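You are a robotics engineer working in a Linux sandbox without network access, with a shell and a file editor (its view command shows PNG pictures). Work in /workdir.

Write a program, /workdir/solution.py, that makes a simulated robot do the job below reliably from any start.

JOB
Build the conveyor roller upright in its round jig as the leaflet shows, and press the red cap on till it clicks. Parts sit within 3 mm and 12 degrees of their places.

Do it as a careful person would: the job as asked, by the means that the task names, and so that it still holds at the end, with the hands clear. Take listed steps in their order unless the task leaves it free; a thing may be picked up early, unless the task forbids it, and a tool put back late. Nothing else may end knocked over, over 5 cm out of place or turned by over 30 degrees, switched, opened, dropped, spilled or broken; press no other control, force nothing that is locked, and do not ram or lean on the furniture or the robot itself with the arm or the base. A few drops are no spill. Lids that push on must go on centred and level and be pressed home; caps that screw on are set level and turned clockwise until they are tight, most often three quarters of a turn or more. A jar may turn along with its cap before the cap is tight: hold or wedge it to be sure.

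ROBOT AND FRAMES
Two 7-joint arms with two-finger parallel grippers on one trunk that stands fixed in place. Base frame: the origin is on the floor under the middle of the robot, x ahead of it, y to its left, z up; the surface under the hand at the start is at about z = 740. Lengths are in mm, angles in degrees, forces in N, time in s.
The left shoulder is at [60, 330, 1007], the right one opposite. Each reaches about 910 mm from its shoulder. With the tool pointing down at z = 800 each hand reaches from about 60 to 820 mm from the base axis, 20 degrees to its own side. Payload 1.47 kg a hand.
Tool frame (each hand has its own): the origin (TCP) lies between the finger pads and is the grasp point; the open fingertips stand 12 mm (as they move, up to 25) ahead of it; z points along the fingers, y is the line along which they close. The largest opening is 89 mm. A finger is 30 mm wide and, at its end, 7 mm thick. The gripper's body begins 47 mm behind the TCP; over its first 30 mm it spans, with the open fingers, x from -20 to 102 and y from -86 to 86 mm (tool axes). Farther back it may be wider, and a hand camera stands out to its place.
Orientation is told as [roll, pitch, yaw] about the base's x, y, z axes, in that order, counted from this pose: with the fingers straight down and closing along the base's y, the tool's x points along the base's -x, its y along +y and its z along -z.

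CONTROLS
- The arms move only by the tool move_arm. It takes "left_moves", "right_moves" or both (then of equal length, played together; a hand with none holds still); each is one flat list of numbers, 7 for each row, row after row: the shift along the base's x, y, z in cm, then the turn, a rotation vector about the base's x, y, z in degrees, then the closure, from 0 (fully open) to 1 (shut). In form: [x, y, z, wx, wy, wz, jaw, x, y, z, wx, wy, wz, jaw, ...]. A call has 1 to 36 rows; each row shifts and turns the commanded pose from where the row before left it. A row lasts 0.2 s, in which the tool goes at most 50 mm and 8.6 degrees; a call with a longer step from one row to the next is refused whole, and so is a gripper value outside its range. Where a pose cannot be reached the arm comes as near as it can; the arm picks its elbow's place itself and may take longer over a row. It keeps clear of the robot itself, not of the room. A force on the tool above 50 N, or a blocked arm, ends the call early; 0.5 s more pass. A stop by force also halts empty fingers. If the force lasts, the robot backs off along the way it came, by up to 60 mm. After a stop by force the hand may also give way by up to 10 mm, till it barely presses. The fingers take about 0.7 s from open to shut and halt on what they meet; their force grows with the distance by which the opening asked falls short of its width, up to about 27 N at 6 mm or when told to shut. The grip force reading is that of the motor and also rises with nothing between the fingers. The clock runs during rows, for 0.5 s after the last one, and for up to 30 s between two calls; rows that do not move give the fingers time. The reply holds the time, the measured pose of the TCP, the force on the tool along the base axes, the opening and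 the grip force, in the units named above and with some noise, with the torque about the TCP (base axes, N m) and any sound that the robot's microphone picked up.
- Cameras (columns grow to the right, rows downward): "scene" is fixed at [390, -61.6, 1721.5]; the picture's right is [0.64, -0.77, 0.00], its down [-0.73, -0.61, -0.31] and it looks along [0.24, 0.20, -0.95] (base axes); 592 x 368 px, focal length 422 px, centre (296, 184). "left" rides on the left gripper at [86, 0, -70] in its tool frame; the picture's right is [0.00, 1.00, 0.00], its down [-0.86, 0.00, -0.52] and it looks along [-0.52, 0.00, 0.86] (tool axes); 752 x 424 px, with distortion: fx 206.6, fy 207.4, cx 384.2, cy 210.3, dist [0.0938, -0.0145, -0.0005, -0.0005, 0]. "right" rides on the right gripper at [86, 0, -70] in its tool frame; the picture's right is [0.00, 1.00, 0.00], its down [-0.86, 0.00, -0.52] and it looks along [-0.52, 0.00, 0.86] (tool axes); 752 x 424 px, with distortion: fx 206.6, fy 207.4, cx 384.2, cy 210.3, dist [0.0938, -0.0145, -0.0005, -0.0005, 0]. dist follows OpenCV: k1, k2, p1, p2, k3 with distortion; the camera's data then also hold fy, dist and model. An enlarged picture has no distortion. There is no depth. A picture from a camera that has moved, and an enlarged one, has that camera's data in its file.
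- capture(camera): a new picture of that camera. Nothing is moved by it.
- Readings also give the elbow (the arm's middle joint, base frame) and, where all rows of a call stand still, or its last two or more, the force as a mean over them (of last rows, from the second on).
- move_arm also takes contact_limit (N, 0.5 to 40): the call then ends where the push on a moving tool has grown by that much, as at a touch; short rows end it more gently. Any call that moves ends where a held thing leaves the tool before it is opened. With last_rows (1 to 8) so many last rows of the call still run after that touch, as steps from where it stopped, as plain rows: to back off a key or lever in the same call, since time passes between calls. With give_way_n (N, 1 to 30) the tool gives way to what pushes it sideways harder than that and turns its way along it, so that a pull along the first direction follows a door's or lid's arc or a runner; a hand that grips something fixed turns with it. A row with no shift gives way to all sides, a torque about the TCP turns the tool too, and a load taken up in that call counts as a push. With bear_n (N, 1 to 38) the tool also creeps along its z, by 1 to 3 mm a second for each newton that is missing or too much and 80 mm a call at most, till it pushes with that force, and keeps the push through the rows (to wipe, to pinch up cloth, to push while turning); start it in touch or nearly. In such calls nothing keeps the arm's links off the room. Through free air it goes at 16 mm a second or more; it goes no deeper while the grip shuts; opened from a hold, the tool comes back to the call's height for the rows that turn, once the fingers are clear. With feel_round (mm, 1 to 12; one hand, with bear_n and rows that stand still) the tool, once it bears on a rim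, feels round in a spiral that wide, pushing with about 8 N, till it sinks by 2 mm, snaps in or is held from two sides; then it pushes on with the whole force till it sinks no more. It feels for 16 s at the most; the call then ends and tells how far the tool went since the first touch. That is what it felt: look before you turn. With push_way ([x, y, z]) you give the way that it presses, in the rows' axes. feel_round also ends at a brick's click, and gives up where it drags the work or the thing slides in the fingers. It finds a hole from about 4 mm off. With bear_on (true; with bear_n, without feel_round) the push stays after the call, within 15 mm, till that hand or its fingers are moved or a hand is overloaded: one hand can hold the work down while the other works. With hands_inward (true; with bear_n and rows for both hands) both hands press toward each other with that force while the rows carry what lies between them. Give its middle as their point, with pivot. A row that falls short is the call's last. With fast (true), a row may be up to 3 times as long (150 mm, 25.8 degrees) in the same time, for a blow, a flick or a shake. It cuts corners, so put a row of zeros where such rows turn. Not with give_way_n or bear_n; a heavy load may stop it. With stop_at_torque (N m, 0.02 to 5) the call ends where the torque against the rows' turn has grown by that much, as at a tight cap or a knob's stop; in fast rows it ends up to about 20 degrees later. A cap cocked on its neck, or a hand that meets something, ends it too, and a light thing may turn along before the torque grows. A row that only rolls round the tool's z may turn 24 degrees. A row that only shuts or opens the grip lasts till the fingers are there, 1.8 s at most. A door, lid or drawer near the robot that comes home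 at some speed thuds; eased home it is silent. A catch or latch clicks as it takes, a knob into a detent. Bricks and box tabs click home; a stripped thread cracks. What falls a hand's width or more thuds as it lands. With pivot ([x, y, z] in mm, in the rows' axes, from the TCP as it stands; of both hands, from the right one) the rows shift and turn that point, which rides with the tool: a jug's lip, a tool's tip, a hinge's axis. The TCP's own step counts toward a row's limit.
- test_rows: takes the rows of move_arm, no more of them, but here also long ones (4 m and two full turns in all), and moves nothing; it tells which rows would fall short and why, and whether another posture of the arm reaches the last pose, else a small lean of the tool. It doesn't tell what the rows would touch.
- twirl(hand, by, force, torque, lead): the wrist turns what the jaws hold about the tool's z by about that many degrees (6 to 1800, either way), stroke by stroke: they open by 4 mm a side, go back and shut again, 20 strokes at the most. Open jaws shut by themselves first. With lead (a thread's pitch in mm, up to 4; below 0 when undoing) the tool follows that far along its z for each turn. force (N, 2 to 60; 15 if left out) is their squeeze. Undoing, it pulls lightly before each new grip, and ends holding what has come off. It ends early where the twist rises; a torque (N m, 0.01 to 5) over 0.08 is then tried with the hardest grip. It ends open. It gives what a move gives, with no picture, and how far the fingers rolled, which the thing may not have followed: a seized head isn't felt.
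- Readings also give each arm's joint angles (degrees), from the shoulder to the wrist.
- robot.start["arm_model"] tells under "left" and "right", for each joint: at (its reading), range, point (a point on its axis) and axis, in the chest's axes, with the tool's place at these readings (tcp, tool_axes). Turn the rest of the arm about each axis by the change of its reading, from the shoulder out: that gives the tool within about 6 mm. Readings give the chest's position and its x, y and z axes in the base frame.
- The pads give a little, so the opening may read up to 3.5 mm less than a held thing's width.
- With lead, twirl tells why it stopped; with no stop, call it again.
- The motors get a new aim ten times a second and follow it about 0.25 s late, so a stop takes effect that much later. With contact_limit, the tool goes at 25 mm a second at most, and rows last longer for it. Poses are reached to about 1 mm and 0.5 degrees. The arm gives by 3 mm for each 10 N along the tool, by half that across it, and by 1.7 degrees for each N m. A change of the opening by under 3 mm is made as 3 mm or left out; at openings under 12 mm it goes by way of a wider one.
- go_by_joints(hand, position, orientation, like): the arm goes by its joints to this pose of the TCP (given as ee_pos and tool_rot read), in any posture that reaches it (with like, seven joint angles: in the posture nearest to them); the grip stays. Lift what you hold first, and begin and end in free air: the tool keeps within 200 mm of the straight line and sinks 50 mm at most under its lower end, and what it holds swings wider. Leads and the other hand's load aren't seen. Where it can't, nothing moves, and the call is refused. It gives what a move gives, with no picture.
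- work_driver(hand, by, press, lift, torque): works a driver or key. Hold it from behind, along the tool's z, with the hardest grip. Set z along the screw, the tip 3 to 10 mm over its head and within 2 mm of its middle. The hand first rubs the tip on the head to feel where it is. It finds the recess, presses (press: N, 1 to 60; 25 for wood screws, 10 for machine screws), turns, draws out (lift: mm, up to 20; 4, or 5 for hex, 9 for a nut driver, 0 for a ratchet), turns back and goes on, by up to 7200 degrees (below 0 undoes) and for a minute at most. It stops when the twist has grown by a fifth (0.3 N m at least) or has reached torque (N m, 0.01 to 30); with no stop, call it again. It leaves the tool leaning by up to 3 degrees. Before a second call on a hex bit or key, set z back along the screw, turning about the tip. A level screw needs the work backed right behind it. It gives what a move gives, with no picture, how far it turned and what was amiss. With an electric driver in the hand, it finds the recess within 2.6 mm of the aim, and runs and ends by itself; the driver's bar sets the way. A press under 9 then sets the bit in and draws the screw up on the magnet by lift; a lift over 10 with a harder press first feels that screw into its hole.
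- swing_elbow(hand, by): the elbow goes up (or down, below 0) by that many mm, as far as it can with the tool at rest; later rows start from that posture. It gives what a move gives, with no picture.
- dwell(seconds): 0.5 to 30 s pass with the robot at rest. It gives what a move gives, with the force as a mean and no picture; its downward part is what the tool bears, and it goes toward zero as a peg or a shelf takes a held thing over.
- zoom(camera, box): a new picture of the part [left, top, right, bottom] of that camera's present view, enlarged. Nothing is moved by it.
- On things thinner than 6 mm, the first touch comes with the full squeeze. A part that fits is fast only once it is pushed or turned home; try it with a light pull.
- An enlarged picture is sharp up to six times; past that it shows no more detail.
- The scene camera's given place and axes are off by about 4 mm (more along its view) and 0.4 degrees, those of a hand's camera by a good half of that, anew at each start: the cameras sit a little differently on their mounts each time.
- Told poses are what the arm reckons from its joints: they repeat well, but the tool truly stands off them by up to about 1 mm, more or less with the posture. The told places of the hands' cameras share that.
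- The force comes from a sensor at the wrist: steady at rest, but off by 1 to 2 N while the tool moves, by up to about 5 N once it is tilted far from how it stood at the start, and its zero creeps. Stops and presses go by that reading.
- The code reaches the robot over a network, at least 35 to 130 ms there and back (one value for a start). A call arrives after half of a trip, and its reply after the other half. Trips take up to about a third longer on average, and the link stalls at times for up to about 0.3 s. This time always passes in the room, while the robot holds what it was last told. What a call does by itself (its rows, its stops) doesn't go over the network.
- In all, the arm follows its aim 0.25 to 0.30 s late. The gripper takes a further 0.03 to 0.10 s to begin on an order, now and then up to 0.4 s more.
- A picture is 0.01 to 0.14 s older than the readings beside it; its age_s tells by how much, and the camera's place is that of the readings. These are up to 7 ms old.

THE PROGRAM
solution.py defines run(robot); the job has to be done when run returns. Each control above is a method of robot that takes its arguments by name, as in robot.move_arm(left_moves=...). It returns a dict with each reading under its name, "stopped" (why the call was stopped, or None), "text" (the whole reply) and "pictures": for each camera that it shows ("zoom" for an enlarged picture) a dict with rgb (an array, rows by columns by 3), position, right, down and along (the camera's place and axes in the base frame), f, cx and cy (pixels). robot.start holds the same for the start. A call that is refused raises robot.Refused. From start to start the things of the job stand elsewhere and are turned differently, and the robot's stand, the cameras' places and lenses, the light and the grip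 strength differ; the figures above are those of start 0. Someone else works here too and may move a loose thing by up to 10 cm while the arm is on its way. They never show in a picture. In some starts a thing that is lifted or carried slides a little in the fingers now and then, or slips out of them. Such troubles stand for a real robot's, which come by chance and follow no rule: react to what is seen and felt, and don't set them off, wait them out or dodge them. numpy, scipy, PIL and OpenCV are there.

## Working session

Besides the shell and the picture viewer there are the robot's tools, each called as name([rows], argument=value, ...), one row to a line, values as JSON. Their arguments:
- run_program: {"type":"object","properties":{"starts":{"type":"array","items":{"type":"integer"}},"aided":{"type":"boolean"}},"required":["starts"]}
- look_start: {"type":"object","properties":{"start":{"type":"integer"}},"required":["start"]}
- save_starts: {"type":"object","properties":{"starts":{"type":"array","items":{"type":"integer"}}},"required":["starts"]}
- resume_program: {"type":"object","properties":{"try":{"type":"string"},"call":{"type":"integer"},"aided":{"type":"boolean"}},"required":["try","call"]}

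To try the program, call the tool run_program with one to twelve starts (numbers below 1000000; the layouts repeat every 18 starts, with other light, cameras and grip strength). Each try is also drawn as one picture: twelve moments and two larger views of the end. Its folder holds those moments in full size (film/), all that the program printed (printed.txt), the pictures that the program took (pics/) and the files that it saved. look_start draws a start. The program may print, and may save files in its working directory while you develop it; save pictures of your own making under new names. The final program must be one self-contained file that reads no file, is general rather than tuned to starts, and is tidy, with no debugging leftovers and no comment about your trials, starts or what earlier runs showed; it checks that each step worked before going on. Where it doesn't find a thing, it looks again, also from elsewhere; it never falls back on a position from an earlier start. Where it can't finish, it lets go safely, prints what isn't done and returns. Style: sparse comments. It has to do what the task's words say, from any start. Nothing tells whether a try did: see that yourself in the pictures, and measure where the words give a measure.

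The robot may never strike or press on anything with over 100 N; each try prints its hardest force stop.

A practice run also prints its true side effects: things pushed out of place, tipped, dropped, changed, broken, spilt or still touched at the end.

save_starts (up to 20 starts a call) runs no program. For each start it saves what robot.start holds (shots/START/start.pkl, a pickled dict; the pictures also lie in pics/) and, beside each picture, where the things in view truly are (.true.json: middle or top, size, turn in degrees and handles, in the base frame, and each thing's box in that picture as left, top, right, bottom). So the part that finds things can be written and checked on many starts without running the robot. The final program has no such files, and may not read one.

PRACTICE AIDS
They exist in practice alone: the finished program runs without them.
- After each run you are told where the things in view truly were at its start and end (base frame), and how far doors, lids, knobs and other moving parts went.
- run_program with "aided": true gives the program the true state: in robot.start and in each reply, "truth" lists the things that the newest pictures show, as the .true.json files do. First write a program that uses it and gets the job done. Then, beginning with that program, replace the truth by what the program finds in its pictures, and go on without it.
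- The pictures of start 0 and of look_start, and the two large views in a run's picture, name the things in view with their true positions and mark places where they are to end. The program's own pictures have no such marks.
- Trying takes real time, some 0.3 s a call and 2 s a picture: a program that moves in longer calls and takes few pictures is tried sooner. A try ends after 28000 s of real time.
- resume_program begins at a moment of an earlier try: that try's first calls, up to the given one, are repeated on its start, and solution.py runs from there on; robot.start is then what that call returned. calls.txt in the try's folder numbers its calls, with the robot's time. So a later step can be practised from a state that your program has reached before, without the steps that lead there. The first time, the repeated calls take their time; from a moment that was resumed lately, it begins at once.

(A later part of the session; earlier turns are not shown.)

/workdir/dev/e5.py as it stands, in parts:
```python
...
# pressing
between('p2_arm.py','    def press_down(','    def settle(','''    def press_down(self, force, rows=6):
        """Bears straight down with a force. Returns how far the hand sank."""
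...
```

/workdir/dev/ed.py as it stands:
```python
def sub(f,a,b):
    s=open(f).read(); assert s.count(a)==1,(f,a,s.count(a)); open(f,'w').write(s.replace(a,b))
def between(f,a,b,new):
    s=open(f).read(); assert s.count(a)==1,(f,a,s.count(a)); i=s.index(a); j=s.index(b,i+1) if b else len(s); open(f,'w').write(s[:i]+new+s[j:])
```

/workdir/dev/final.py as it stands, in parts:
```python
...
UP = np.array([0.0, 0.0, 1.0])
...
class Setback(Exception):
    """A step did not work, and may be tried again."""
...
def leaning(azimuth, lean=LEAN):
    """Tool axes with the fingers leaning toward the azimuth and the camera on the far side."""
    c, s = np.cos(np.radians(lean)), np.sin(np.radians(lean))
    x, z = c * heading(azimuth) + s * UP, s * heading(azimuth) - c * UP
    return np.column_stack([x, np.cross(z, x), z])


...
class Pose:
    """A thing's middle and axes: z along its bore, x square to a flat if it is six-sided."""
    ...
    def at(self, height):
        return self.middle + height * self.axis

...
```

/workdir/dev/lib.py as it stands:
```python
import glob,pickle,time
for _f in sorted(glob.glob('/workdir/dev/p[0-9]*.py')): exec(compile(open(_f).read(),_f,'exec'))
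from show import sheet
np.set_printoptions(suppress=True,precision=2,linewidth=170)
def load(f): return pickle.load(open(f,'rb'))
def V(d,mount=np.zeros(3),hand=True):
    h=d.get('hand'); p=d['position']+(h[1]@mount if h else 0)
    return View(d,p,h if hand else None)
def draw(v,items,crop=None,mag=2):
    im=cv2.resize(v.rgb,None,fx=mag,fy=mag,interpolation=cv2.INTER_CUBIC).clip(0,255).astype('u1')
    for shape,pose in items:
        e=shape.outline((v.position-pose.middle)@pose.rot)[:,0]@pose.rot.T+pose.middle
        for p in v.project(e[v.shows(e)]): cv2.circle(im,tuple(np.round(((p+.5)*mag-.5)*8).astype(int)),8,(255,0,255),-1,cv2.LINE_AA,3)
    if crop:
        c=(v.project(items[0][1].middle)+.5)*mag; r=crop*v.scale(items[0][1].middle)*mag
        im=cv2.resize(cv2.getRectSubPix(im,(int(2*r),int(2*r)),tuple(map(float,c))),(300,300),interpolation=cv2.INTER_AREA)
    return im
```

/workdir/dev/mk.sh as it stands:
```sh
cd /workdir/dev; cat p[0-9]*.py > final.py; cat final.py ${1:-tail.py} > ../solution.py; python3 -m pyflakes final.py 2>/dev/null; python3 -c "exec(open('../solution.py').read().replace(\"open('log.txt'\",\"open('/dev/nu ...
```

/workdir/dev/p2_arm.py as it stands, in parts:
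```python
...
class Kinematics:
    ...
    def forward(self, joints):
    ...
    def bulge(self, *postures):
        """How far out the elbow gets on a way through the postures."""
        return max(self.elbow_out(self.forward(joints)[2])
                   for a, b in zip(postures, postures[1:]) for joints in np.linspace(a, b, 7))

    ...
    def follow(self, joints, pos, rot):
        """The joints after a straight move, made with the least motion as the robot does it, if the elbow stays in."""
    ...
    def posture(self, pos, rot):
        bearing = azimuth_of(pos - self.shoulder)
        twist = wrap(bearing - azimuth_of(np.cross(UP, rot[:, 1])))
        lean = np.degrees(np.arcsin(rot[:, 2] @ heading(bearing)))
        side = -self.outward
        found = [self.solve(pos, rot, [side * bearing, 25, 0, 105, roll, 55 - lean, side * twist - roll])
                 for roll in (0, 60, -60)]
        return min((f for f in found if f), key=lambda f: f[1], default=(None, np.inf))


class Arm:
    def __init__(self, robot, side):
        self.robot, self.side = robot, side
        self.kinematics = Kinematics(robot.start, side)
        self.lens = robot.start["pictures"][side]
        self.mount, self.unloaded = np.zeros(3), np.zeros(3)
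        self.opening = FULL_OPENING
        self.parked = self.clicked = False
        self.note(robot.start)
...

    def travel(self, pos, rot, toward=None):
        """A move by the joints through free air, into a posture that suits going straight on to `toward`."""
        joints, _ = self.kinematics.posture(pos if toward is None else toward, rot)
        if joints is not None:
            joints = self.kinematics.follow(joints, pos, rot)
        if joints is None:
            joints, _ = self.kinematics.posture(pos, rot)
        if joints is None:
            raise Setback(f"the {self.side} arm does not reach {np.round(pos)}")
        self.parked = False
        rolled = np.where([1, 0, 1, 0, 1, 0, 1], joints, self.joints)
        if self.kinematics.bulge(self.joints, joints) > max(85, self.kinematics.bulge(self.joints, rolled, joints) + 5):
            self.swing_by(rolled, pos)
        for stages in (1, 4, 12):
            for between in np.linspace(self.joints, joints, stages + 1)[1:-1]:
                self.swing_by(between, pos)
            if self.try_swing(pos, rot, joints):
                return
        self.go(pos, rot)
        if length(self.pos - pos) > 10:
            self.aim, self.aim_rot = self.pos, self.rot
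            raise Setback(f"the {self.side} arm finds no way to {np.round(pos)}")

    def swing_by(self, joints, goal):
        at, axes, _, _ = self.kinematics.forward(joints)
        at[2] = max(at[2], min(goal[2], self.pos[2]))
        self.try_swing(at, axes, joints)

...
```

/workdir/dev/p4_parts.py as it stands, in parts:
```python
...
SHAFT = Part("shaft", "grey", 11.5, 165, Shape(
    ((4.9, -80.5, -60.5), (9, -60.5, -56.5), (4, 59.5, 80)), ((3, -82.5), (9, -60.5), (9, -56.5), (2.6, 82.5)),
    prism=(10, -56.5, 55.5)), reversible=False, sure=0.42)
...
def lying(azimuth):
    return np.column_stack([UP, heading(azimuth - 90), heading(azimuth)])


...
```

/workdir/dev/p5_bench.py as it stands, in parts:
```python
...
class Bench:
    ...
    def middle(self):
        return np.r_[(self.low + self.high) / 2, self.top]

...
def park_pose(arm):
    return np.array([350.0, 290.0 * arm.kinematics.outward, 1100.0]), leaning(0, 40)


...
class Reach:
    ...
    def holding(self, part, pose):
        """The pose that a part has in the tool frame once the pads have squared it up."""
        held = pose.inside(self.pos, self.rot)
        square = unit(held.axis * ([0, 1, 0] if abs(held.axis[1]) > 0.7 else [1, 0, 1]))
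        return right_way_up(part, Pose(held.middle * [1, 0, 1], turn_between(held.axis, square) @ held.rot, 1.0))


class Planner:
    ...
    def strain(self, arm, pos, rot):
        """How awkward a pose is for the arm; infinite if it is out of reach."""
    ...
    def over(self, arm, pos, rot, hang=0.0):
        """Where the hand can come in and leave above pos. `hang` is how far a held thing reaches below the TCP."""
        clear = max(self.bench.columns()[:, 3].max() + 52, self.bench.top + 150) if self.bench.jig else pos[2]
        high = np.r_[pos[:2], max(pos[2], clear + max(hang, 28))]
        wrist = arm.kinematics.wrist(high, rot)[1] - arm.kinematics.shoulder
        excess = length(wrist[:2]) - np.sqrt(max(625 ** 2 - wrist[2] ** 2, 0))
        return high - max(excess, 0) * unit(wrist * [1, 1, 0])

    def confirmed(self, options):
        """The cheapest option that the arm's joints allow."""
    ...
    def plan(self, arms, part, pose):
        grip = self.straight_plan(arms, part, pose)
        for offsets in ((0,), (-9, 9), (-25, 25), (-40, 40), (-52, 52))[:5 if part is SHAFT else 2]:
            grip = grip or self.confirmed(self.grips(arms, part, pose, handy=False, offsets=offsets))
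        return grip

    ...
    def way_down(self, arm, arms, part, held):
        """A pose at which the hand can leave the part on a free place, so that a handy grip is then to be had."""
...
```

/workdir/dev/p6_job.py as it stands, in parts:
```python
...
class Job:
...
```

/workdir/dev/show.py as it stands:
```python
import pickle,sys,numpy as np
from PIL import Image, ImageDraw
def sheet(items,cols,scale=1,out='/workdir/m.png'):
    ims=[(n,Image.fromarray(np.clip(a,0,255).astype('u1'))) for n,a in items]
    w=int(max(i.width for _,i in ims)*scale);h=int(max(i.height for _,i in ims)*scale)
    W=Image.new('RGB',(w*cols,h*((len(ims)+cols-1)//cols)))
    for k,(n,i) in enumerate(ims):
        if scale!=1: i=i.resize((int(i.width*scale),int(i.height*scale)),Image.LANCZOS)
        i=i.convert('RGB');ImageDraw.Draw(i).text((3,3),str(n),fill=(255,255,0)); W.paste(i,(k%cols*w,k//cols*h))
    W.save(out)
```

```bash
cd /workdir/dev && grep -A10 take_stock ../runs/030_start36/log.txt | sed -n 12,24p; grep measure_jig ../runs/030_start36/log.txt | head -3; grep 'refine' ../runs/030_start36/log.txt | head -1; cat > t_plan.py <<'E'
from lib import *
import re
class R: start=load('/workdir/shots/0/start.pkl')
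job=Job(R); b=job.bench
b.low=np.array([525.,-360]); b.high=np.array([825.,340])
L=open('/workdir/runs/030_start36/log.txt').read()
jig=eval(re.findall(r'measure_jig ->\s+Pose\((\[.*?\])',L)[1]); print(jig)
b.jig=Pose(np.array(jig)); b.jig.middle[2]=766.5
m=re.search(r'refine -> Pose\((\[.*?\]) tilt \S+@(\S+)',L); p=Pose(np.array(eval(m[1])),lying(float(m[2]))); p.middle[2]=767
b.posts=[[*(p.at(h) + aside * np.cross(UP, p.axis))[:2], 6, p.middle[2] + 1] for h in (-37.5, 32.5) for aside in (-7, 0, 7)]
s=Pose(np.array([659.5,13,753.]),lying(-89)); b.loose=[(SHAFT,s)]
t=time.time(); g=job.planner.plan(job.arms,SHAFT,s); print(g and (g.arm.side,g.pos,g.cost,g.holding(SHAFT,s).middle),time.time()-t)
if g:
    print(job.planner.way_down(g.arm,job.arms,SHAFT,g.holding(SHAFT,s)).pos)
E
python3 t_plan.py
```

```text
--
 126.7  236   take_stock ->  board [522.6, -357.6] [826.1, 338.9] 744.0
		shaft Pose([655.8, 13.3, 758.0] tilt 90.0@-89 spin 0.6 m 0.32)
		black wheel Pose([669.1, 324.0, 751.1] tilt 6.6@-101 spin 59.9 m 0.43)
		black wheel Pose([585.2, 184.0, 750.9] tilt 4.9@-88 spin 0.1 m 0.44)
		black wheel Pose([724.7, 238.3, 751.3] tilt 7.2@-130 spin 59.8 m 0.42)
		white spacer Pose([558.8, 132.0, 762.5] tilt 9.6@-25 spin 0.3 m 0.62)
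		blue spacer Pose([560.1, -2.8, 754.8] tilt 0.3@45 spin 60.0 m 0.49)
		orange gear Pose([698.2, -199.1, 752.0] tilt 1.1@14 spin 0.0 m 0.31)
		yellow bush Pose([641.5, -99.7, 750.9] tilt 0.7@-146 spin 60.0 m 0.82)
		red cap Pose([540.0, -270.9, 751.1] tilt 0.5@-81 spin 0.0 m 0.59)
 126.7  236  add shaft True
--
 142.9  247    measure_jig ->  Pose([708.7, 32.0, 764.5] tilt 0.0@0 spin 0.0 m 0.77) v12
 147.2  251    measure_jig ->  Pose([708.3, 32.4, 764.5] tilt 0.0@0 spin 0.0 m 0.78) v13
 271.8  393    measure_jig ->  Pose([708.7, 32.0, 765.0] tilt 0.0@0 spin 0.0 m 0.78) v22
  87.6  179    refine -> Pose([599.3, -10.7, 765.3] tilt 90.0@-90 spin 58.7 m 0.34) 
[708.3, 32.4, 764.5]
('right', array([660.23, -28.76, 773.37]), np.float64(134.32945857080645), array([39.83, -0.  , 23.94])) 0.13176393508911133
[568.15 -93.01 773.26]
```

```bash
cd /workdir/dev && sh mk.sh tail.py
```

```text
(no output)
```

run_program(starts=[18,22,40,42,54,55,56,57,59,61], aided=true)

```text
start 18: the program ran to its end; ended at 632 s after 396 calls; force stops 0; side effects: none; picture: runs/031_start18/film.png
truly, at the start (base frame, mm): round roller jig middle [709.0, 32.0, 766.0], turned -38.0 degrees; six-sided roller shaft middle [600.0, -11.0, 767.0], turned -100.0 degrees; black conveyor wheel middle [588.0, 185.0, 753.0], turned 178.0 degrees; long white spacer middle [561.0, 131.0, 764.0], turned -30.0 degrees; black conveyor wheel middle [668.0, 326.0, 753.0], turned -9.0 degrees; short blue spacer middle [560.0, -2.0, 757.0], turned -66.0 degrees; black conveyor wheel middle [724.0, 240.0, 753.0], turned -76.0 degrees; orange drive gear middle [698.0, -197.0, 754.0], turned -39.0 degrees; yellow bearing bush middle [643.0, -101.0, 753.0], turned 134.0 degrees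; red retaining cap middle [541.0, -271.0, 753.0], turned -119.0 degrees; blue resist-coated plate middle [222.0, 610.0, 1052.0], turned -90.0 degrees; plate cassette middle [140.0, 610.0, 979.0], turned -90.0 degrees
truly, at the end (base frame, mm): round roller jig middle [709.0, 32.0, 766.0], turned -38.0 degrees; six-sided roller shaft middle [709.0, 32.0, 847.0], turned -20.0 degrees; black conveyor wheel middle [710.0, 32.0, 798.0], turned 163.0 degrees; long white spacer middle [709.0, 32.0, 823.0], turned -113.0 degrees; black conveyor wheel middle [710.0, 32.0, 884.0], turned -20.0 degrees; short blue spacer middle [710.0, 32.0, 866.0], turned -66.0 degrees; black conveyor wheel middle [710.0, 32.0, 848.0], turned -81.0 degrees; orange drive gear middle [709.0, 32.0, 899.0], turned -15.0 degrees; yellow bearing bush middle [710.0, 32.0, 914.0], turned 145.0 degrees; red retaining cap middle [709.0, 32.0, 929.0], turned -93.0 degrees; blue resist-coated plate middle [222.0, 610.0, 1052.0], turned -90.0 degrees; plate cassette middle [140.0, 610.0, 979.0], turned -90.0 degrees

start 22: the program ran to its end; ended at 680 s after 390 calls; force stops 0; side effects: none; picture: runs/031_start22/film.png
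truly, at the start (base frame, mm): round roller jig middle [649.0, -244.0, 766.0], turned -118.0 degrees; six-sided roller shaft middle [650.0, 39.0, 767.0], turned -35.0 degrees; black conveyor wheel middle [579.0, 78.0, 753.0], turned -10.0 degrees; long white spacer middle [795.0, -255.0, 764.0], turned 76.0 degrees; black conveyor wheel middle [740.0, 222.0, 753.0], turned -56.0 degrees; short blue spacer middle [598.0, -20.0, 757.0], turned -30.0 degrees; black conveyor wheel middle [567.0, 198.0, 751.0], turned 160.0 degrees; orange drive gear middle [599.0, -120.0, 754.0], turned 80.0 degrees; yellow bearing bush middle [842.0, -195.0, 753.0], turned -17.0 degrees; red retaining cap middle [718.0, 71.0, 753.0], turned 30.0 degrees
truly, at the end (base frame, mm): round roller jig middle [649.0, -244.0, 766.0], turned -118.0 degrees; six-sided roller shaft middle [649.0, -244.0, 847.0], turned -33.0 degrees; black conveyor wheel middle [649.0, -244.0, 798.0], turned -92.0 degrees; long white spacer middle [649.0, -244.0, 823.0], turned 56.0 degrees; black conveyor wheel middle [649.0, -244.0, 884.0], turned -94.0 degrees; short blue spacer middle [649.0, -244.0, 866.0], turned -51.0 degrees; black conveyor wheel middle [649.0, -244.0, 848.0], turned 89.0 degrees; orange drive gear middle [649.0, -244.0, 899.0], turned 87.0 degrees; yellow bearing bush middle [649.0, -244.0, 914.0], turned 23.0 degrees; red retaining cap middle [649.0, -244.0, 929.0], turned 10.0 degrees; plate cassette middle [190.0, 660.0, 979.0], turned -90.0 degrees

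start 40: the program ran to its end; ended at 662 s after 399 calls; force stops 0; side effects: none; picture: runs/031_start40/film.png
truly, at the start (base frame, mm): round roller jig middle [649.0, -244.0, 766.0], turned -118.0 degrees; six-sided roller shaft middle [650.0, 39.0, 767.0], turned -35.0 degrees; black conveyor wheel middle [579.0, 78.0, 753.0], turned -10.0 degrees; long white spacer middle [795.0, -255.0, 764.0], turned 76.0 degrees; black conveyor wheel middle [740.0, 222.0, 753.0], turned -56.0 degrees; short blue spacer middle [598.0, -20.0, 757.0], turned -30.0 degrees; black conveyor wheel middle [567.0, 198.0, 751.0], turned 160.0 degrees; orange drive gear middle [599.0, -120.0, 754.0], turned 80.0 degrees; yellow bearing bush middle [842.0, -195.0, 753.0], turned -17.0 degrees; red retaining cap middle [718.0, 71.0, 753.0], turned 30.0 degrees; roller kit board middle [725.0, 40.0, 754.0], turned -90.0 degrees
truly, at the end (base frame, mm): round roller jig middle [649.0, -244.0, 766.0], turned -118.0 degrees; six-sided roller shaft middle [649.0, -244.0, 847.0], turned -40.0 degrees; black conveyor wheel middle [649.0, -244.0, 798.0], turned -38.0 degrees; long white spacer middle [650.0, -244.0, 823.0], turned 55.0 degrees; black conveyor wheel middle [650.0, -244.0, 884.0], turned -101.0 degrees; short blue spacer middle [649.0, -244.0, 866.0], turned -56.0 degrees; black conveyor wheel middle [649.0, -244.0, 848.0], turned 82.0 degrees; orange drive gear middle [650.0, -244.0, 899.0], turned 79.0 degrees; yellow bearing bush middle [649.0, -244.0, 914.0], turned 24.0 degrees; red retaining cap middle [649.0, -244.0, 929.0], turned 11.0 degrees; plate cassette middle [190.0, 660.0, 979.0], turned -90.0 degrees

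start 42: the program ran to its end; ended at 712 s after 424 calls; force stops 0; side effects: none; picture: runs/031_start42/film.png
truly, at the start (base frame, mm): round roller jig middle [664.0, 53.0, 766.0], turned -66.0 degrees; six-sided roller shaft middle [550.0, -11.0, 767.0], turned -100.0 degrees; black conveyor wheel middle [673.0, 177.0, 753.0], turned -7.0 degrees; long white spacer middle [718.0, -93.0, 764.0], turned 88.0 degrees; black conveyor wheel middle [550.0, 259.0, 753.0], turned 7.0 degrees; short blue spacer middle [639.0, -179.0, 757.0], turned 113.0 degrees; black conveyor wheel middle [493.0, -44.0, 753.0], turned -140.0 degrees; orange drive gear middle [478.0, -228.0, 754.0], turned 116.0 degrees; yellow bearing bush middle [495.0, -168.0, 753.0], turned 83.0 degrees; red retaining cap middle [577.0, -223.0, 753.0], turned 162.0 degrees; roller kit board middle [625.0, -10.0, 754.0], turned -90.0 degrees
truly, at the end (base frame, mm): round roller jig middle [664.0, 53.0, 766.0], turned -66.0 degrees; six-sided roller shaft middle [664.0, 53.0, 847.0], turned 31.0 degrees; black conveyor wheel middle [664.0, 53.0, 798.0], turned -28.0 degrees; long white spacer middle [665.0, 53.0, 823.0], turned 101.0 degrees; black conveyor wheel middle [665.0, 53.0, 884.0], turned 32.0 degrees; short blue spacer middle [664.0, 53.0, 866.0], turned 133.0 degrees; black conveyor wheel middle [664.0, 53.0, 848.0], turned -148.0 degrees; orange drive gear middle [665.0, 53.0, 899.0], turned 150.0 degrees; yellow bearing bush middle [664.0, 53.0, 914.0], turned 102.0 degrees; red retaining cap middle [664.0, 53.0, 929.0], turned -177.0 degrees
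Setback: the left hand was stopped: stopped in row 7 (left hand): the held thing left the tool; the commanded pose is now the measured one.

start 54: the program ran to its end; ended at 604 s after 375 calls; force stops 0; side effects: none; picture: runs/031_start54/film.png
truly, at the start (base frame, mm): round roller jig middle [709.0, 32.0, 766.0], turned -38.0 degrees; six-sided roller shaft middle [600.0, -11.0, 767.0], turned -100.0 degrees; black conveyor wheel middle [588.0, 185.0, 753.0], turned 178.0 degrees; long white spacer middle [561.0, 131.0, 764.0], turned -30.0 degrees; black conveyor wheel middle [668.0, 326.0, 753.0], turned -9.0 degrees; short blue spacer middle [560.0, -2.0, 757.0], turned -66.0 degrees; black conveyor wheel middle [724.0, 240.0, 753.0], turned -76.0 degrees; orange drive gear middle [698.0, -197.0, 754.0], turned -39.0 degrees; yellow bearing bush middle [643.0, -101.0, 753.0], turned 134.0 degrees; red retaining cap middle [541.0, -271.0, 753.0], turned -119.0 degrees; roller kit board middle [675.0, -10.0, 754.0], turned -90.0 degrees
truly, at the end (base frame, mm): round roller jig middle [709.0, 32.0, 766.0], turned -38.0 degrees; six-sided roller shaft middle [709.0, 32.0, 847.0], turned -22.0 degrees; black conveyor wheel middle [709.0, 32.0, 798.0], turned 160.0 degrees; long white spacer middle [709.0, 32.0, 823.0], turned -45.0 degrees; black conveyor wheel middle [709.0, 32.0, 884.0], turned -21.0 degrees; short blue spacer middle [710.0, 32.0, 866.0], turned -74.0 degrees; black conveyor wheel middle [709.0, 32.0, 848.0], turned -89.0 degrees; orange drive gear middle [709.0, 32.0, 899.0], turned -18.0 degrees; yellow bearing bush middle [710.0, 32.0, 914.0], turned 144.0 degrees; red retaining cap middle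 [709.0, 32.0, 929.0], turned -88.0 degrees

start 55: the program ran to its end; ended at 736 s after 444 calls; force stops 0; side effects: none; picture: runs/031_start55/film.png
truly, at the start (base frame, mm): round roller jig middle [639.0, -45.0, 766.0], turned 152.0 degrees; six-sided roller shaft middle [550.0, -11.0, 767.0], turned -91.0 degrees; black conveyor wheel middle [550.0, 131.0, 753.0], turned -56.0 degrees; long white spacer middle [669.0, 67.0, 764.0], turned -69.0 degrees; black conveyor wheel middle [754.0, -117.0, 753.0], turned 164.0 degrees; short blue spacer middle [462.0, -164.0, 751.0], turned 98.0 degrees; black conveyor wheel middle [583.0, 238.0, 753.0], turned 104.0 degrees; orange drive gear middle [573.0, -178.0, 754.0], turned 97.0 degrees; yellow bearing bush middle [469.0, -238.0, 751.0], turned -107.0 degrees; red retaining cap middle [477.0, 49.0, 753.0], turned 65.0 degrees; roller kit board middle [625.0, -10.0, 754.0], turned -90.0 degrees
truly, at the end (base frame, mm): round roller jig middle [639.0, -45.0, 766.0], turned 152.0 degrees; six-sided roller shaft middle [639.0, -45.0, 847.0], turned -30.0 degrees; black conveyor wheel middle [639.0, -45.0, 848.0], turned -91.0 degrees; long white spacer middle [639.0, -45.0, 823.0], turned -79.0 degrees; black conveyor wheel middle [640.0, -45.0, 798.0], turned 148.0 degrees; short blue spacer middle [640.0, -45.0, 866.0], turned 107.0 degrees; black conveyor wheel middle [639.0, -45.0, 884.0], turned 89.0 degrees; orange drive gear middle [640.0, -45.0, 899.0], turned 91.0 degrees; yellow bearing bush middle [639.0, -45.0, 914.0], turned -78.0 degrees; red retaining cap middle [639.0, -45.0, 929.0], turned 54.0 degrees
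Setback: the right hand was stopped: stopped in row 4 (right hand): the held thing left the tool; the commanded pose is now the measured one.

start 56: the program ran to its end; ended at 688 s after 404 calls; force stops 0; side effects: none; picture: runs/031_start56/film.png
truly, at the start (base frame, mm): round roller jig middle [679.0, 67.0, 766.0], turned 150.0 degrees; six-sided roller shaft middle [550.0, -11.0, 767.0], turned -107.0 degrees; black conveyor wheel middle [634.0, 265.0, 753.0], turned 154.0 degrees; long white spacer middle [706.0, -176.0, 764.0], turned -70.0 degrees; black conveyor wheel middle [548.0, 245.0, 753.0], turned 122.0 degrees; short blue spacer middle [736.0, -221.0, 757.0], turned -56.0 degrees; black conveyor wheel middle [494.0, 65.0, 753.0], turned 15.0 degrees; orange drive gear middle [464.0, -11.0, 751.0], turned -11.0 degrees; yellow bearing bush middle [670.0, -112.0, 753.0], turned -38.0 degrees; red retaining cap middle [718.0, -128.0, 753.0], turned -153.0 degrees; roller kit board middle [625.0, -10.0, 754.0], turned -90.0 degrees
truly, at the end (base frame, mm): round roller jig middle [679.0, 67.0, 766.0], turned 150.0 degrees; six-sided roller shaft middle [679.0, 67.0, 847.0], turned -20.0 degrees; black conveyor wheel middle [679.0, 67.0, 848.0], turned 160.0 degrees; long white spacer middle [679.0, 67.0, 823.0], turned -61.0 degrees; black conveyor wheel middle [680.0, 67.0, 884.0], turned 102.0 degrees; short blue spacer middle [679.0, 67.0, 866.0], turned -36.0 degrees; black conveyor wheel middle [679.0, 67.0, 798.0], turned 42.0 degrees; orange drive gear middle [679.0, 67.0, 899.0], turned 40.0 degrees; yellow bearing bush middle [679.0, 67.0, 914.0], turned -28.0 degrees; red retaining cap middle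 [679.0, 67.0, 929.0], turned -142.0 degrees

start 57: the program ran to its end; ended at 623 s after 372 calls; force stops 0; side effects: none; picture: runs/031_start57/film.png
truly, at the start (base frame, mm): round roller jig middle [698.0, 46.0, 766.0], turned -179.0 degrees; six-sided roller shaft middle [600.0, -11.0, 767.0], turned -94.0 degrees; black conveyor wheel middle [654.0, 166.0, 753.0], turned 178.0 degrees; long white spacer middle [701.0, -33.0, 764.0], turned 54.0 degrees; black conveyor wheel middle [564.0, 247.0, 753.0], turned -144.0 degrees; short blue spacer middle [792.0, -255.0, 757.0], turned 101.0 degrees; black conveyor wheel middle [687.0, 290.0, 753.0], turned 142.0 degrees; orange drive gear middle [570.0, -207.0, 754.0], turned -12.0 degrees; yellow bearing bush middle [577.0, -309.0, 753.0], turned 37.0 degrees; red retaining cap middle [781.0, -130.0, 753.0], turned 57.0 degrees; roller kit board middle [675.0, -10.0, 754.0], turned -90.0 degrees
truly, at the end (base frame, mm): round roller jig middle [698.0, 46.0, 766.0], turned -179.0 degrees; six-sided roller shaft middle [698.0, 46.0, 847.0], turned -21.0 degrees; black conveyor wheel middle [698.0, 46.0, 798.0], turned 160.0 degrees; long white spacer middle [699.0, 46.0, 823.0], turned 53.0 degrees; black conveyor wheel middle [698.0, 46.0, 848.0], turned -146.0 degrees; short blue spacer middle [698.0, 46.0, 866.0], turned 118.0 degrees; black conveyor wheel middle [698.0, 46.0, 884.0], turned 99.0 degrees; orange drive gear middle [698.0, 46.0, 899.0], turned -20.0 degrees; yellow bearing bush middle [698.0, 46.0, 914.0], turned 68.0 degrees; red retaining cap middle [698.0, 46.0, 929.0], turned 67.0 degrees

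start 59: the program ran to its end; ended at 685 s after 418 calls; force stops 0; side effects: none; picture: runs/031_start59/film.png
truly, at the start (base frame, mm): round roller jig middle [650.0, 49.0, 766.0], turned 96.0 degrees; six-sided roller shaft middle [550.0, -11.0, 767.0], turned -95.0 degrees; black conveyor wheel middle [487.0, 180.0, 753.0], turned 52.0 degrees; long white spacer middle [512.0, -106.0, 764.0], turned -169.0 degrees; black conveyor wheel middle [614.0, 185.0, 753.0], turned -13.0 degrees; short blue spacer middle [714.0, -145.0, 757.0], turned 63.0 degrees; black conveyor wheel middle [621.0, 276.0, 753.0], turned 139.0 degrees; orange drive gear middle [607.0, -299.0, 754.0], turned 164.0 degrees; yellow bearing bush middle [746.0, -43.0, 753.0], turned -58.0 degrees; red retaining cap middle [549.0, -216.0, 753.0], turned 50.0 degrees; roller kit board middle [625.0, -10.0, 754.0], turned -90.0 degrees; blue resist-coated plate middle [172.0, 610.0, 1052.0], turned -90.0 degrees; blue resist-coated plate middle [142.0, 610.0, 1052.0], turned -90.0 degrees; blue resist-coated plate middle [112.0, 610.0, 1052.0], turned -90.0 degrees
truly, at the end (base frame, mm): round roller jig middle [650.0, 49.0, 766.0], turned 96.0 degrees; six-sided roller shaft middle [650.0, 49.0, 847.0], turned -31.0 degrees; black conveyor wheel middle [650.0, 49.0, 848.0], turned 28.0 degrees; long white spacer middle [651.0, 49.0, 823.0], turned -159.0 degrees; black conveyor wheel middle [650.0, 49.0, 798.0], turned -36.0 degrees; short blue spacer middle [650.0, 49.0, 866.0], turned 75.0 degrees; black conveyor wheel middle [650.0, 49.0, 884.0], turned 148.0 degrees; orange drive gear middle [650.0, 49.0, 899.0], turned -149.0 degrees; yellow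 bearing bush middle [650.0, 49.0, 914.0], turned -47.0 degrees; red retaining cap middle [650.0, 49.0, 929.0], turned 68.0 degrees; blue resist-coated plate middle [142.0, 610.0, 1052.0], turned -90.0 degrees; blue resist-coated plate middle [112.0, 610.0, 1052.0], turned -90.0 degrees; plate cassette middle [90.0, 610.0, 979.0], turned -90.0 degrees
Setback: the left arm was stopped: stopped (left hand): the arm was blocked; the commanded pose is now the measured one.
Setback: the left arm was stopped: stopped (left hand): the arm was blocked; the commanded pose is now the measured one.
Setback: the left arm was stopped: stopped (left hand): the arm was blocked; the commanded pose is now the measured one.

start 61: the program ran to its end; ended at 681 s after 412 calls; force stops 0; side effects: none; picture: runs/031_start61/film.png
truly, at the start (base frame, mm): round roller jig middle [678.0, -71.0, 766.0], turned 178.0 degrees; six-sided roller shaft middle [600.0, -11.0, 767.0], turned -87.0 degrees; black conveyor wheel middle [626.0, 310.0, 753.0], turned -121.0 degrees; long white spacer middle [794.0, -201.0, 764.0], turned -176.0 degrees; black conveyor wheel middle [732.0, 109.0, 753.0], turned -54.0 degrees; short blue spacer middle [790.0, -79.0, 757.0], turned 140.0 degrees; black conveyor wheel middle [559.0, 229.0, 753.0], turned 25.0 degrees; orange drive gear middle [778.0, -260.0, 754.0], turned 156.0 degrees; yellow bearing bush middle [559.0, -76.0, 753.0], turned -57.0 degrees; red retaining cap middle [754.0, -94.0, 753.0], turned 179.0 degrees; roller kit board middle [675.0, -10.0, 754.0], turned -90.0 degrees
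truly, at the end (base frame, mm): round roller jig middle [678.0, -71.0, 766.0], turned 178.0 degrees; six-sided roller shaft middle [678.0, -71.0, 847.0], turned -32.0 degrees; black conveyor wheel middle [678.0, -71.0, 884.0], turned -152.0 degrees; long white spacer middle [678.0, -71.0, 823.0], turned -168.0 degrees; black conveyor wheel middle [678.0, -71.0, 798.0], turned -91.0 degrees; short blue spacer middle [678.0, -71.0, 866.0], turned 109.0 degrees; black conveyor wheel middle [678.0, -71.0, 848.0], turned 28.0 degrees; orange drive gear middle [678.0, -71.0, 899.0], turned -32.0 degrees; yellow bearing bush middle [679.0, -71.0, 914.0], turned -62.0 degrees; red retaining cap middle [678.0, -71.0, 929.0], turned 120.0 degrees
Setback: the right hand was stopped: stopped in row 2 (right hand): the held thing left the tool; the commanded pose is now the measured one.
```

```bash
cd /workdir/dev && grep -n -B6 -A6 'blocked' ../runs/031_start59/log.txt | cut -c1-220 | head -70; grep -h sight_hole ../runs/031_*/log.txt; grep -c BUG ../runs/031_*/log.txt
```

```text
40- 138.3  253   approach black wheel Pose([610.6, 181.9, 753.7] tilt 5.9@-116 spin 59.9 m 0.45)
41- 138.3  254    plan -> Reach(right [607.0, 177.0, 775.0] az 60 lean 47 cost 39) 
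42- 138.3  254    come_over right [607.5, 176.6, 774.5] R
43- 146.9  261    locate -> Pose([615.0, 185.0, 753.5] tilt 0.0@-81 spin 48.2 m 0.65) 
44- 146.9  262    plan -> Reach(left [609.0, 186.0, 774.0] az 350 lean 47 cost 19) 
45- 146.9  262    come_over left [608.9, 186.0, 774.4] R
46: 153.5  266        #84 left [466.3, 194.9, 1080.0] F [-0.2, 0.2, 0.4] w 88.7 stopped (left hand): the arm was blocked; the commanded pose is now th the left upper arm leant on something, up to 54 N
47: 153.5  266    come_over !! Setback('the left arm was stopped: stopped (left hand): the arm was blocked; the commanded pose is now the measured one') 
48- 153.5  266  free_hands
49- 153.5  266  survey
50- 153.5  266   come_over left [532.4, 100.0, 1067.8] R
51- 156.4  269   come_over right [532.4, -120.0, 1067.8] R
52- 161.9  279   take_stock ->  board [474.4, -359.2] [774.4, 338.1] 746.5
53-		black wheel Pose([611.5, 182.1, 753.7] tilt 6.1@-100 spin 59.9 m 0.47)
--
66- 172.9  292   approach black wheel Pose([611.5, 182.1, 753.7] tilt 6.1@-100 spin 59.9 m 0.47)
67- 172.9  292    plan -> Reach(right [608.0, 177.0, 775.0] az 50 lean 47 cost 27) 
68- 172.9  292    come_over right [607.5, 177.3, 774.6] R
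69- 178.5  298    locate -> Pose([614.8, 184.9, 753.5] tilt 0.0@-0 spin 45.2 m 0.65) 
70- 178.5  298    plan -> Reach(left [609.0, 186.0, 774.0] az 350 lean 47 cost 15) 
71- 178.5  298    come_over left [608.7, 186.0, 774.4] R
72: 184.3  302        #102 left [475.6, 206.4, 1064.7] F [0.2, -0.5, 0.6] w 88.7 stopped (left hand): the arm was blocked; the commanded pose is now th the left upper arm leant on something, up to 49 N
73: 184.3  302    come_over !! Setback('the left arm was stopped: stopped (left hand): the arm was blocked; the commanded pose is now the measured one') 
74- 184.3  302  free_hands
75- 184.3  302  survey
76- 184.3  302   come_over left [442.9, 239.4, 1117.8] R
77- 186.0  304       #103 left [443.0, 239.7, 1117.6] F [0.0, -0.1, 0.2] w 88.7 None the left upper arm leant on something, up to 7 N
78- 187.2  305   come_over right [442.9, -260.6, 1117.8] R
79- 191.7  313   take_stock ->  board [473.2, -359.0] [774.1, 338.9] 746.5
--
90- 198.1  319    measure_jig ->  Pose([649.2, 48.3, 767.0] tilt 0.0@0 spin 0.0 m 0.66) v23
91- 198.1  320    come_over right [463.9, 23.2, 1011.4] R
92- 203.5  325    measure_jig ->  Pose([649.2, 48.3, 767.0] tilt 0.0@0 spin 0.0 m 0.66) v24
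93- 203.5  326   approach black wheel Pose([613.5, 184.9, 753.5] tilt 6.1@-22 spin 0.1 m 0.46)
94- 203.5  327    plan -> Reach(left [607.0, 186.0, 774.0] az 350 lean 47 cost 14) 
95- 203.5  327    come_over left [607.4, 186.0, 774.4] R
96: 211.1  332        #117 left [468.1, 192.1, 1064.8] F [0.0, -0.1, 0.1] w 88.7 stopped (left hand): the arm was blocked; the commanded pose is now th the left upper arm leant on something, up to 83 N
97: 211.1  332    come_over !! Setback('the left arm was stopped: stopped (left hand): the arm was blocked; the commanded pose is now the measured one') 
98- 211.1  332  free_hands
99- 211.1  332  survey
100- 211.1  332   come_over left [502.1, 199.9, 1027.8] R
101- 214.0  335   come_over right [502.1, -220.1, 1027.8] R
102- 220.4  343   take_stock ->  board [474.0, -359.1] [774.4, 338.2] 746.5
103-		black wheel Pose([613.4, 184.6, 753.8] tilt 5.4@-17 spin 0.1 m 0.46)
 123.1  225    sight_hole -> [-0.3, 0.5, 0.0] 
 125.0  218    sight_hole -> [0.2, -0.0, 0.0] 
 117.3  221    sight_hole -> [-0.2, 0.2, 0.0] 
 188.7  297    sight_hole -> [0.4, 0.0, 0.0] 
 121.9  227    sight_hole -> [0.7, -0.7, 0.0] 
 120.9  226    sight_hole -> [0.1, 0.2, 0.0] 
 125.1  216    sight_hole -> [-0.1, 1.1, 0.0] 
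 125.7  236    sight_hole -> [-0.3, 0.0, 0.0] 
 114.7  218    sight_hole -> [1.1, -0.0, 0.0] 
 123.0  226    sight_hole -> [-2.0, 0.3, 0.0] 
../runs/031_start18/log.txt:0
../runs/031_start22/log.txt:0
../runs/031_start40/log.txt:0
../runs/031_start42/log.txt:0
../runs/031_start54/log.txt:0
../runs/031_start55/log.txt:0
../runs/031_start56/log.txt:0
../runs/031_start57/log.txt:0
../runs/031_start59/log.txt:0
../runs/031_start61/log.txt:0
```

```bash
cd /workdir/runs/031_start59 && ls; sed -n 78,90p calls.txt | cut -c1-330; sed -n 98,106p calls.txt | cut -c1-330; sed -n 113,121p calls.txt | cut -c1-330; sed -n 103,125p log.txt | cut -c1-200
```

```text
calls.txt
film
film.png
log.txt
pics
printed.txt
solution.py
views.pkl
78 141.1 s move_arm
79 142.8 s go_by_joints
80 145.7 s go_by_joints
81 146.9 s move_arm
82 146.9 s zoom
83 150.8 s go_by_joints
84 153.5 s go_by_joints
85 155.2 s go_by_joints
86 156.4 s move_arm
87 156.5 s zoom
88 158.5 s go_by_joints
89 160.7 s go_by_joints
90 161.9 s move_arm
98 177.3 s go_by_joints
99 178.5 s move_arm
100 178.6 s zoom
101 182.4 s go_by_joints
102 184.3 s go_by_joints
103 186.0 s go_by_joints
104 187.2 s move_arm
105 187.3 s zoom
106 188.8 s go_by_joints
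113 202.3 s go_by_joints
114 203.5 s move_arm
115 203.5 s zoom
116 207.7 s go_by_joints
117 211.1 s go_by_joints
118 212.8 s go_by_joints
119 214.0 s move_arm
120 214.0 s zoom
121 215.9 s go_by_joints
		black wheel Pose([613.4, 184.6, 753.8] tilt 5.4@-17 spin 0.1 m 0.46)
		black wheel Pose([620.4, 275.5, 753.5] tilt 6.1@28 spin 59.9 m 0.45)
		black wheel Pose([485.2, 175.7, 753.5] tilt 4.2@-86 spin 0.1 m 0.39)
		white spacer Pose([512.2, -106.4, 764.4] tilt 1.5@82 spin 60.0 m 0.68)
		blue spacer Pose([714.5, -145.4, 756.1] tilt 0.8@76 spin 0.0 m 0.71)
		orange gear Pose([606.1, -299.0, 754.7] tilt 9.1@-6 spin 0.3 m 0.19)
		yellow bush Pose([745.7, -42.6, 753.3] tilt 1.0@10 spin 0.0 m 0.75)
		red cap Pose([548.9, -216.4, 753.4] tilt 0.7@133 spin 60.0 m 0.67)
 220.4  343  add black wheel True
 220.4  343    come_over right [491.9, -52.7, 1011.4] R
 226.3  347    measure_jig ->  Pose([649.2, 48.3, 767.0] tilt 0.0@0 spin 0.0 m 0.66) v27
 226.3  348    come_over right [549.3, -109.7, 1011.4] R
 231.0  352    measure_jig ->  Pose([650.6, 50.1, 767.0] tilt 0.0@0 spin 0.0 m 0.53) v28
 231.0  354   approach black wheel Pose([613.4, 184.6, 753.8] tilt 5.4@-17 spin 0.1 m 0.46)
 231.0  354    plan -> Reach(left [607.0, 186.0, 775.0] az 350 lean 47 cost 37) 
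 231.0  354    come_over left [607.3, 185.6, 774.7] R
 239.8  362    locate -> Pose([614.0, 184.3, 753.5] tilt 0.0@180 spin 47.6 m 0.66) 
 239.8  362    plan -> Reach(left [608.0, 185.0, 774.0] az 350 lean 47 cost 19) 
 239.8  362   approach -> [Pose([614.0, 184.3, 753.5] tilt 0.0@180 spin 47.6 m 0.66), Reach(left [608.0, 185.0, 774.0] az 350 lean 47 cost 19)] 
 239.8  362   pick black wheel Pose([614.0, 184.3, 753.5] tilt 0.0@180 spin 47.6 m 0.66) Reach(left [608.0, 185.0, 774.0] az 350 lean 47 cost 19)
 243.8  366    refine -> Pose([614.7, 184.5, 753.5] tilt 0.0@-167 spin 47.6 m 0.75) 
 257.6  380   pick -> Pose([614.7, 184.5, 753.5] tilt 0.0@-167 spin 47.6 m 0.75) 
 257.6  382    look_in_hand -> view31 held [-11.7, 0.0, 19.3] lean 46.9 roll -0.0 m 0.74 w 50.0
```

View /workdir/runs/031_start59/film.png

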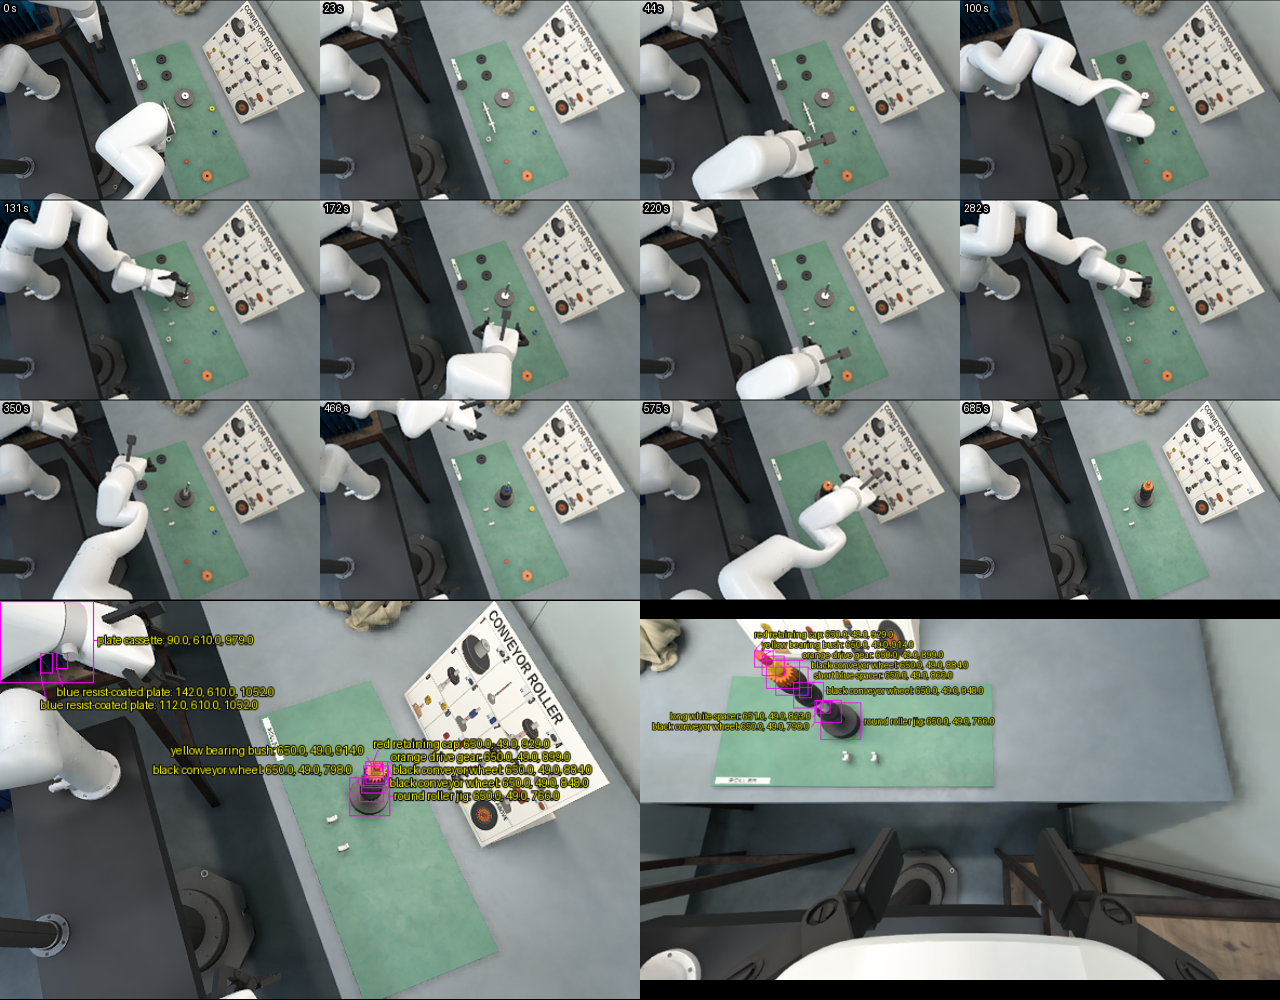

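```bash
cd /workdir/dev && cat > t_sw.py <<'E'
from lib import *
class R: start=load('/workdir/shots/0/start.pkl')
job=Job(R); b=job.bench; arm=job.arms[0]; k=arm.kinematics
b.low=np.array([475.,-360]); b.high=np.array([775.,340]); b.jig=Pose(np.array([650,49,766.5])); b.built=[SHAFT]; b.tip=Pose(np.array([650,49,930.]))
pp=park_pose(arm); j0,_=k.posture(*pp); print('park',j0,k.forward(j0)[2][3])
for pos in ([608.9,186,774.4],[607.3,185.6,774.7]):
    pos=np.array(pos); rot=leaning(-10)
    ov=job.planner.over(arm,pos,rot); jg,_=k.posture(pos,rot); j1=k.follow(jg,ov,rot)
    print('grip',jg,'over',ov,j1, k.posture(ov,rot)[0])
    for j in np.linspace(j0,j1,7):
        at,_,pts,_=k.forward(j); print(at,pts[2],pts[3],pts[4])
print(k.limits); print(k.points)
E
python3 t_sw.py; ls ../runs/031_start59/pics | head
```

```text
park [ -0.43 -72.48   8.46 159.05   5.99  53.26   3.24] [-203.56  320.41 1144.43]
grip [ 19.73  35.32  -1.65 136.71   8.73 -38.97  -0.36] over [ 608.9  186.  1012. ] [ 124.53   10.9  -105.81  135.08   33.49    1.9   -20.07] [  6.83  -3.76   4.44 135.47 -29.35   1.47  30.42]
[ 350.  290. 1100.] [-219.23  328.07 1094.96] [-203.56  320.41 1144.43] [ 133.3  294.3 1240.3]
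[ 388.09  235.53 1099.78] [-174.18  417.31 1159.49] [-145.64  416.91 1203.5 ] [ 193.54  332.91 1238.8 ]
[ 434.2   195.84 1060.04] [ -94.77  465.94 1215.08] [ -53.32  464.02 1247.16] [ 270.1   334.24 1203.49]
[477.28 170.12 986.94] [ -10.07  462.63 1258.47] [  38.65  454.74 1276.22] [ 331.05  306.36 1150.4 ]
[516.24 169.87 920.47] [  49.67  414.6  1287.13] [ 100.17  401.67 1292.93] [ 366.31  270.51 1105.  ]
[563.8  186.75 916.09] [  63.86  344.98 1299.38] [ 114.01  329.63 1299.54] [ 382.16  236.66 1092.66]
[ 608.9  186.  1012. ] [  28.81  284.44 1294.5 ] [  78.32  267.32 1297.19] [ 378.73  200.12 1128.12]
grip [ 19.9   35.15  -1.66 137.01   8.87 -39.11  -0.35] over [ 607.3  185.6 1012. ] [ 125.45   11.21 -106.55  135.27   34.31    1.98  -20.6 ] [  6.52  -4.03   4.81 135.74 -29.55   1.47  30.69]
[ 350.  290. 1100.] [-219.23  328.07 1094.96] [-203.56  320.41 1144.43] [ 133.3  294.3 1240.3]
[ 387.91  234.85 1099.15] [-173.81  417.89 1159.71] [-145.22  417.51 1203.68] [ 193.9   332.99 1238.4 ]
[ 433.61  194.55 1058.5 ] [ -93.76  466.52 1215.45] [ -52.2   464.54 1247.39] [ 270.67  333.85 1202.41]
[475.99 168.63 984.39] [  -8.69  462.58 1258.88] [  40.08  454.56 1276.42] [ 331.29  305.43 1148.73]
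[514.46 168.84 917.53] [  50.69  413.7  1287.44] [ 101.18  400.63 1293.04] [ 365.96  269.38 1103.28]
[562.15 186.31 914.06] [  63.73  343.65 1299.45] [ 113.84  328.17 1299.56] [ 381.28  235.56 1091.61]
[ 607.28  185.59 1012.02] [  27.18  283.68 1294.2 ] [  76.61  266.39 1297.09] [ 377.16  199.04 1128.32]
[[-175. -116. -175.   -3. -175.  -95. -175.]
 [ 175.  118.  175.  181.  175.  178.  175.]]
[[  60.17  330.09 1006.8 ]
 [  60.17  330.09 1006.8 ]
 [   8.99  451.9  1268.3 ]
 [  57.79  439.99 1283.4 ]
 [ 385.56  314.72 1268.6 ]
 [ 385.56  314.72 1268.6 ]
 [ 454.06  282.01 1171.6 ]]
000_left.json
000_left.png
000_right.json
000_right.png
000_scene.json
000_scene.png
011_zoom.json
011_zoom.png
012_zoom.json
012_zoom.png
```

```bash
cd /workdir/dev && grep -l leant ../runs/0[23]*/log.txt; python3 - <<'E'
from ed import *
between('p2_arm.py','''    def travel(self''','''        for stages in (1, 4, 12):''','''    def travel(self, pos, rot, toward=None):
        """A move by the joints through free air, into a posture that suits going straight on to `toward`."""
        route = self.kinematics.route(self.joints, pos, rot, pos if toward is None else toward)
        if route is None:
            raise Setback(f"the {self.side} arm does not reach {np.round(pos)}")
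        self.parked = False
        *stops, joints = route
        for between in stops:
            self.swing_by(between, pos)
''')
sub('p2_arm.py','''class Arm:''','''    def route(self, joints, pos, rot, toward):
        """The postures by which the arm gets to a pose with its elbow kept in, fit to go straight on from there."""
        there, beyond = self.posture(pos, rot)[0], self.posture(toward, rot)[0]
        goals = [None if beyond is None else self.follow(beyond, pos, rot)]
        if there is not None and (goals[0] is None or self.follow(there, toward, rot) is not None):
            goals.append(there)
        rolls = np.arange(7) % 2 == 0
        routes = [stops + [goal] for goal in goals if goal is not None
                  for stops in ([], [np.where(rolls, goal, joints)], [np.where(rolls, joints, goal)])]
        return min(routes, key=lambda route: max(self.bulge(joints, *route), 45) + 10 * len(route), default=None)


class Arm:''')
s=open('p2_arm.py').read().replace("default=(None, np.inf))\n\n\n    def route","default=(None, np.inf))\n\n    def route"); open('p2_arm.py','w').write(s)
E
cat > t_sw2.py <<'E'
from lib import *
class R: start=load('/workdir/shots/0/start.pkl')
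job=Job(R); b=job.bench; arm=job.arms[0]; k=arm.kinematics
b.low=np.array([475.,-360]); b.high=np.array([775.,340]); b.jig=Pose(np.array([650,49,766.5])); b.built=[SHAFT]; b.tip=Pose(np.array([650,49,930.]))
pp=park_pose(arm); j0,_=k.posture(*pp)
rng=np.random.default_rng(1); cur=j0; res=[]
r=k.route(arm.joints,*pp,pp[0]); print('first',len(r),k.bulge(arm.joints,*r))
for i in range(500):
    pos=np.array([rng.uniform(470,800),rng.uniform(-100,330),rng.choice([774,800,900])]); rot=leaning(rng.uniform(-90,60),rng.choice([47,47,47,-20,70,25]))
    if job.planner.strain(arm,pos,rot)>110: continue
    if job.planner.confirmed([Reach(arm,pos,rot,0,0)]) is None: continue
    ov=job.planner.over(arm,pos,rot)
    for name,fr in (('park',j0),('prev',cur)):
        r=k.route(fr,ov,rot,pos); res.append((name,len(r),k.bulge(fr,*r),k.bulge(fr,r[-1]),min(k.forward(j)[0][2] for a,c in zip([fr]+r,r) for j in np.linspace(a,c,7))))
        if res[-1][2]>70: print(name,pos,res[-1],fr,r[-1])
    cur=r[-1]
    r=k.route(cur,*pp,pp[0]); res.append(('back',len(r),k.bulge(cur,*r),k.bulge(cur,r[-1]),min(k.forward(j)[0][2] for a,c in zip([cur]+r,r) for j in np.linspace(a,c,7))))
    if res[-1][2]>70: print('back',pos,res[-1],cur)
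for n in ('park','prev','back'):
    a=np.array([x[1:] for x in res if x[0]==n]); print(n,len(a),'staged',(a[:,0]>1).mean(),'bulge',np.percentile(a[:,1],[50,90,99,100]),'direct',np.percentile(a[:,2],[50,90,99,100]),'minz',np.percentile(a[:,3],[0,1,10]))
E
time python3 t_sw2.py
```

```text
../runs/022_start5/log.txt
../runs/030_start18/log.txt
../runs/030_start22/log.txt
../runs/030_start24/log.txt
../runs/031_start59/log.txt
first 2 109.91742795475449
park 388 staged 0.0 bulge [14.5  36.81 48.3  53.15] direct [14.5  36.81 48.3  53.15] minz [1011.97 1011.98 1011.99]
prev 388 staged 0.0 bulge [-16.74   3.24  20.08  29.7 ] direct [-16.74   3.24  20.08  29.7 ] minz [871.08 906.21 955.97]
back 388 staged 0.07731958762886598 bulge [13.02 37.67 50.46 54.13] direct [ 16.09  48.17 107.34 145.89] minz [ 673.11  740.39 1011.98]
real	0m37.345s
user	0m37.477s
sys	0m0.032s
```

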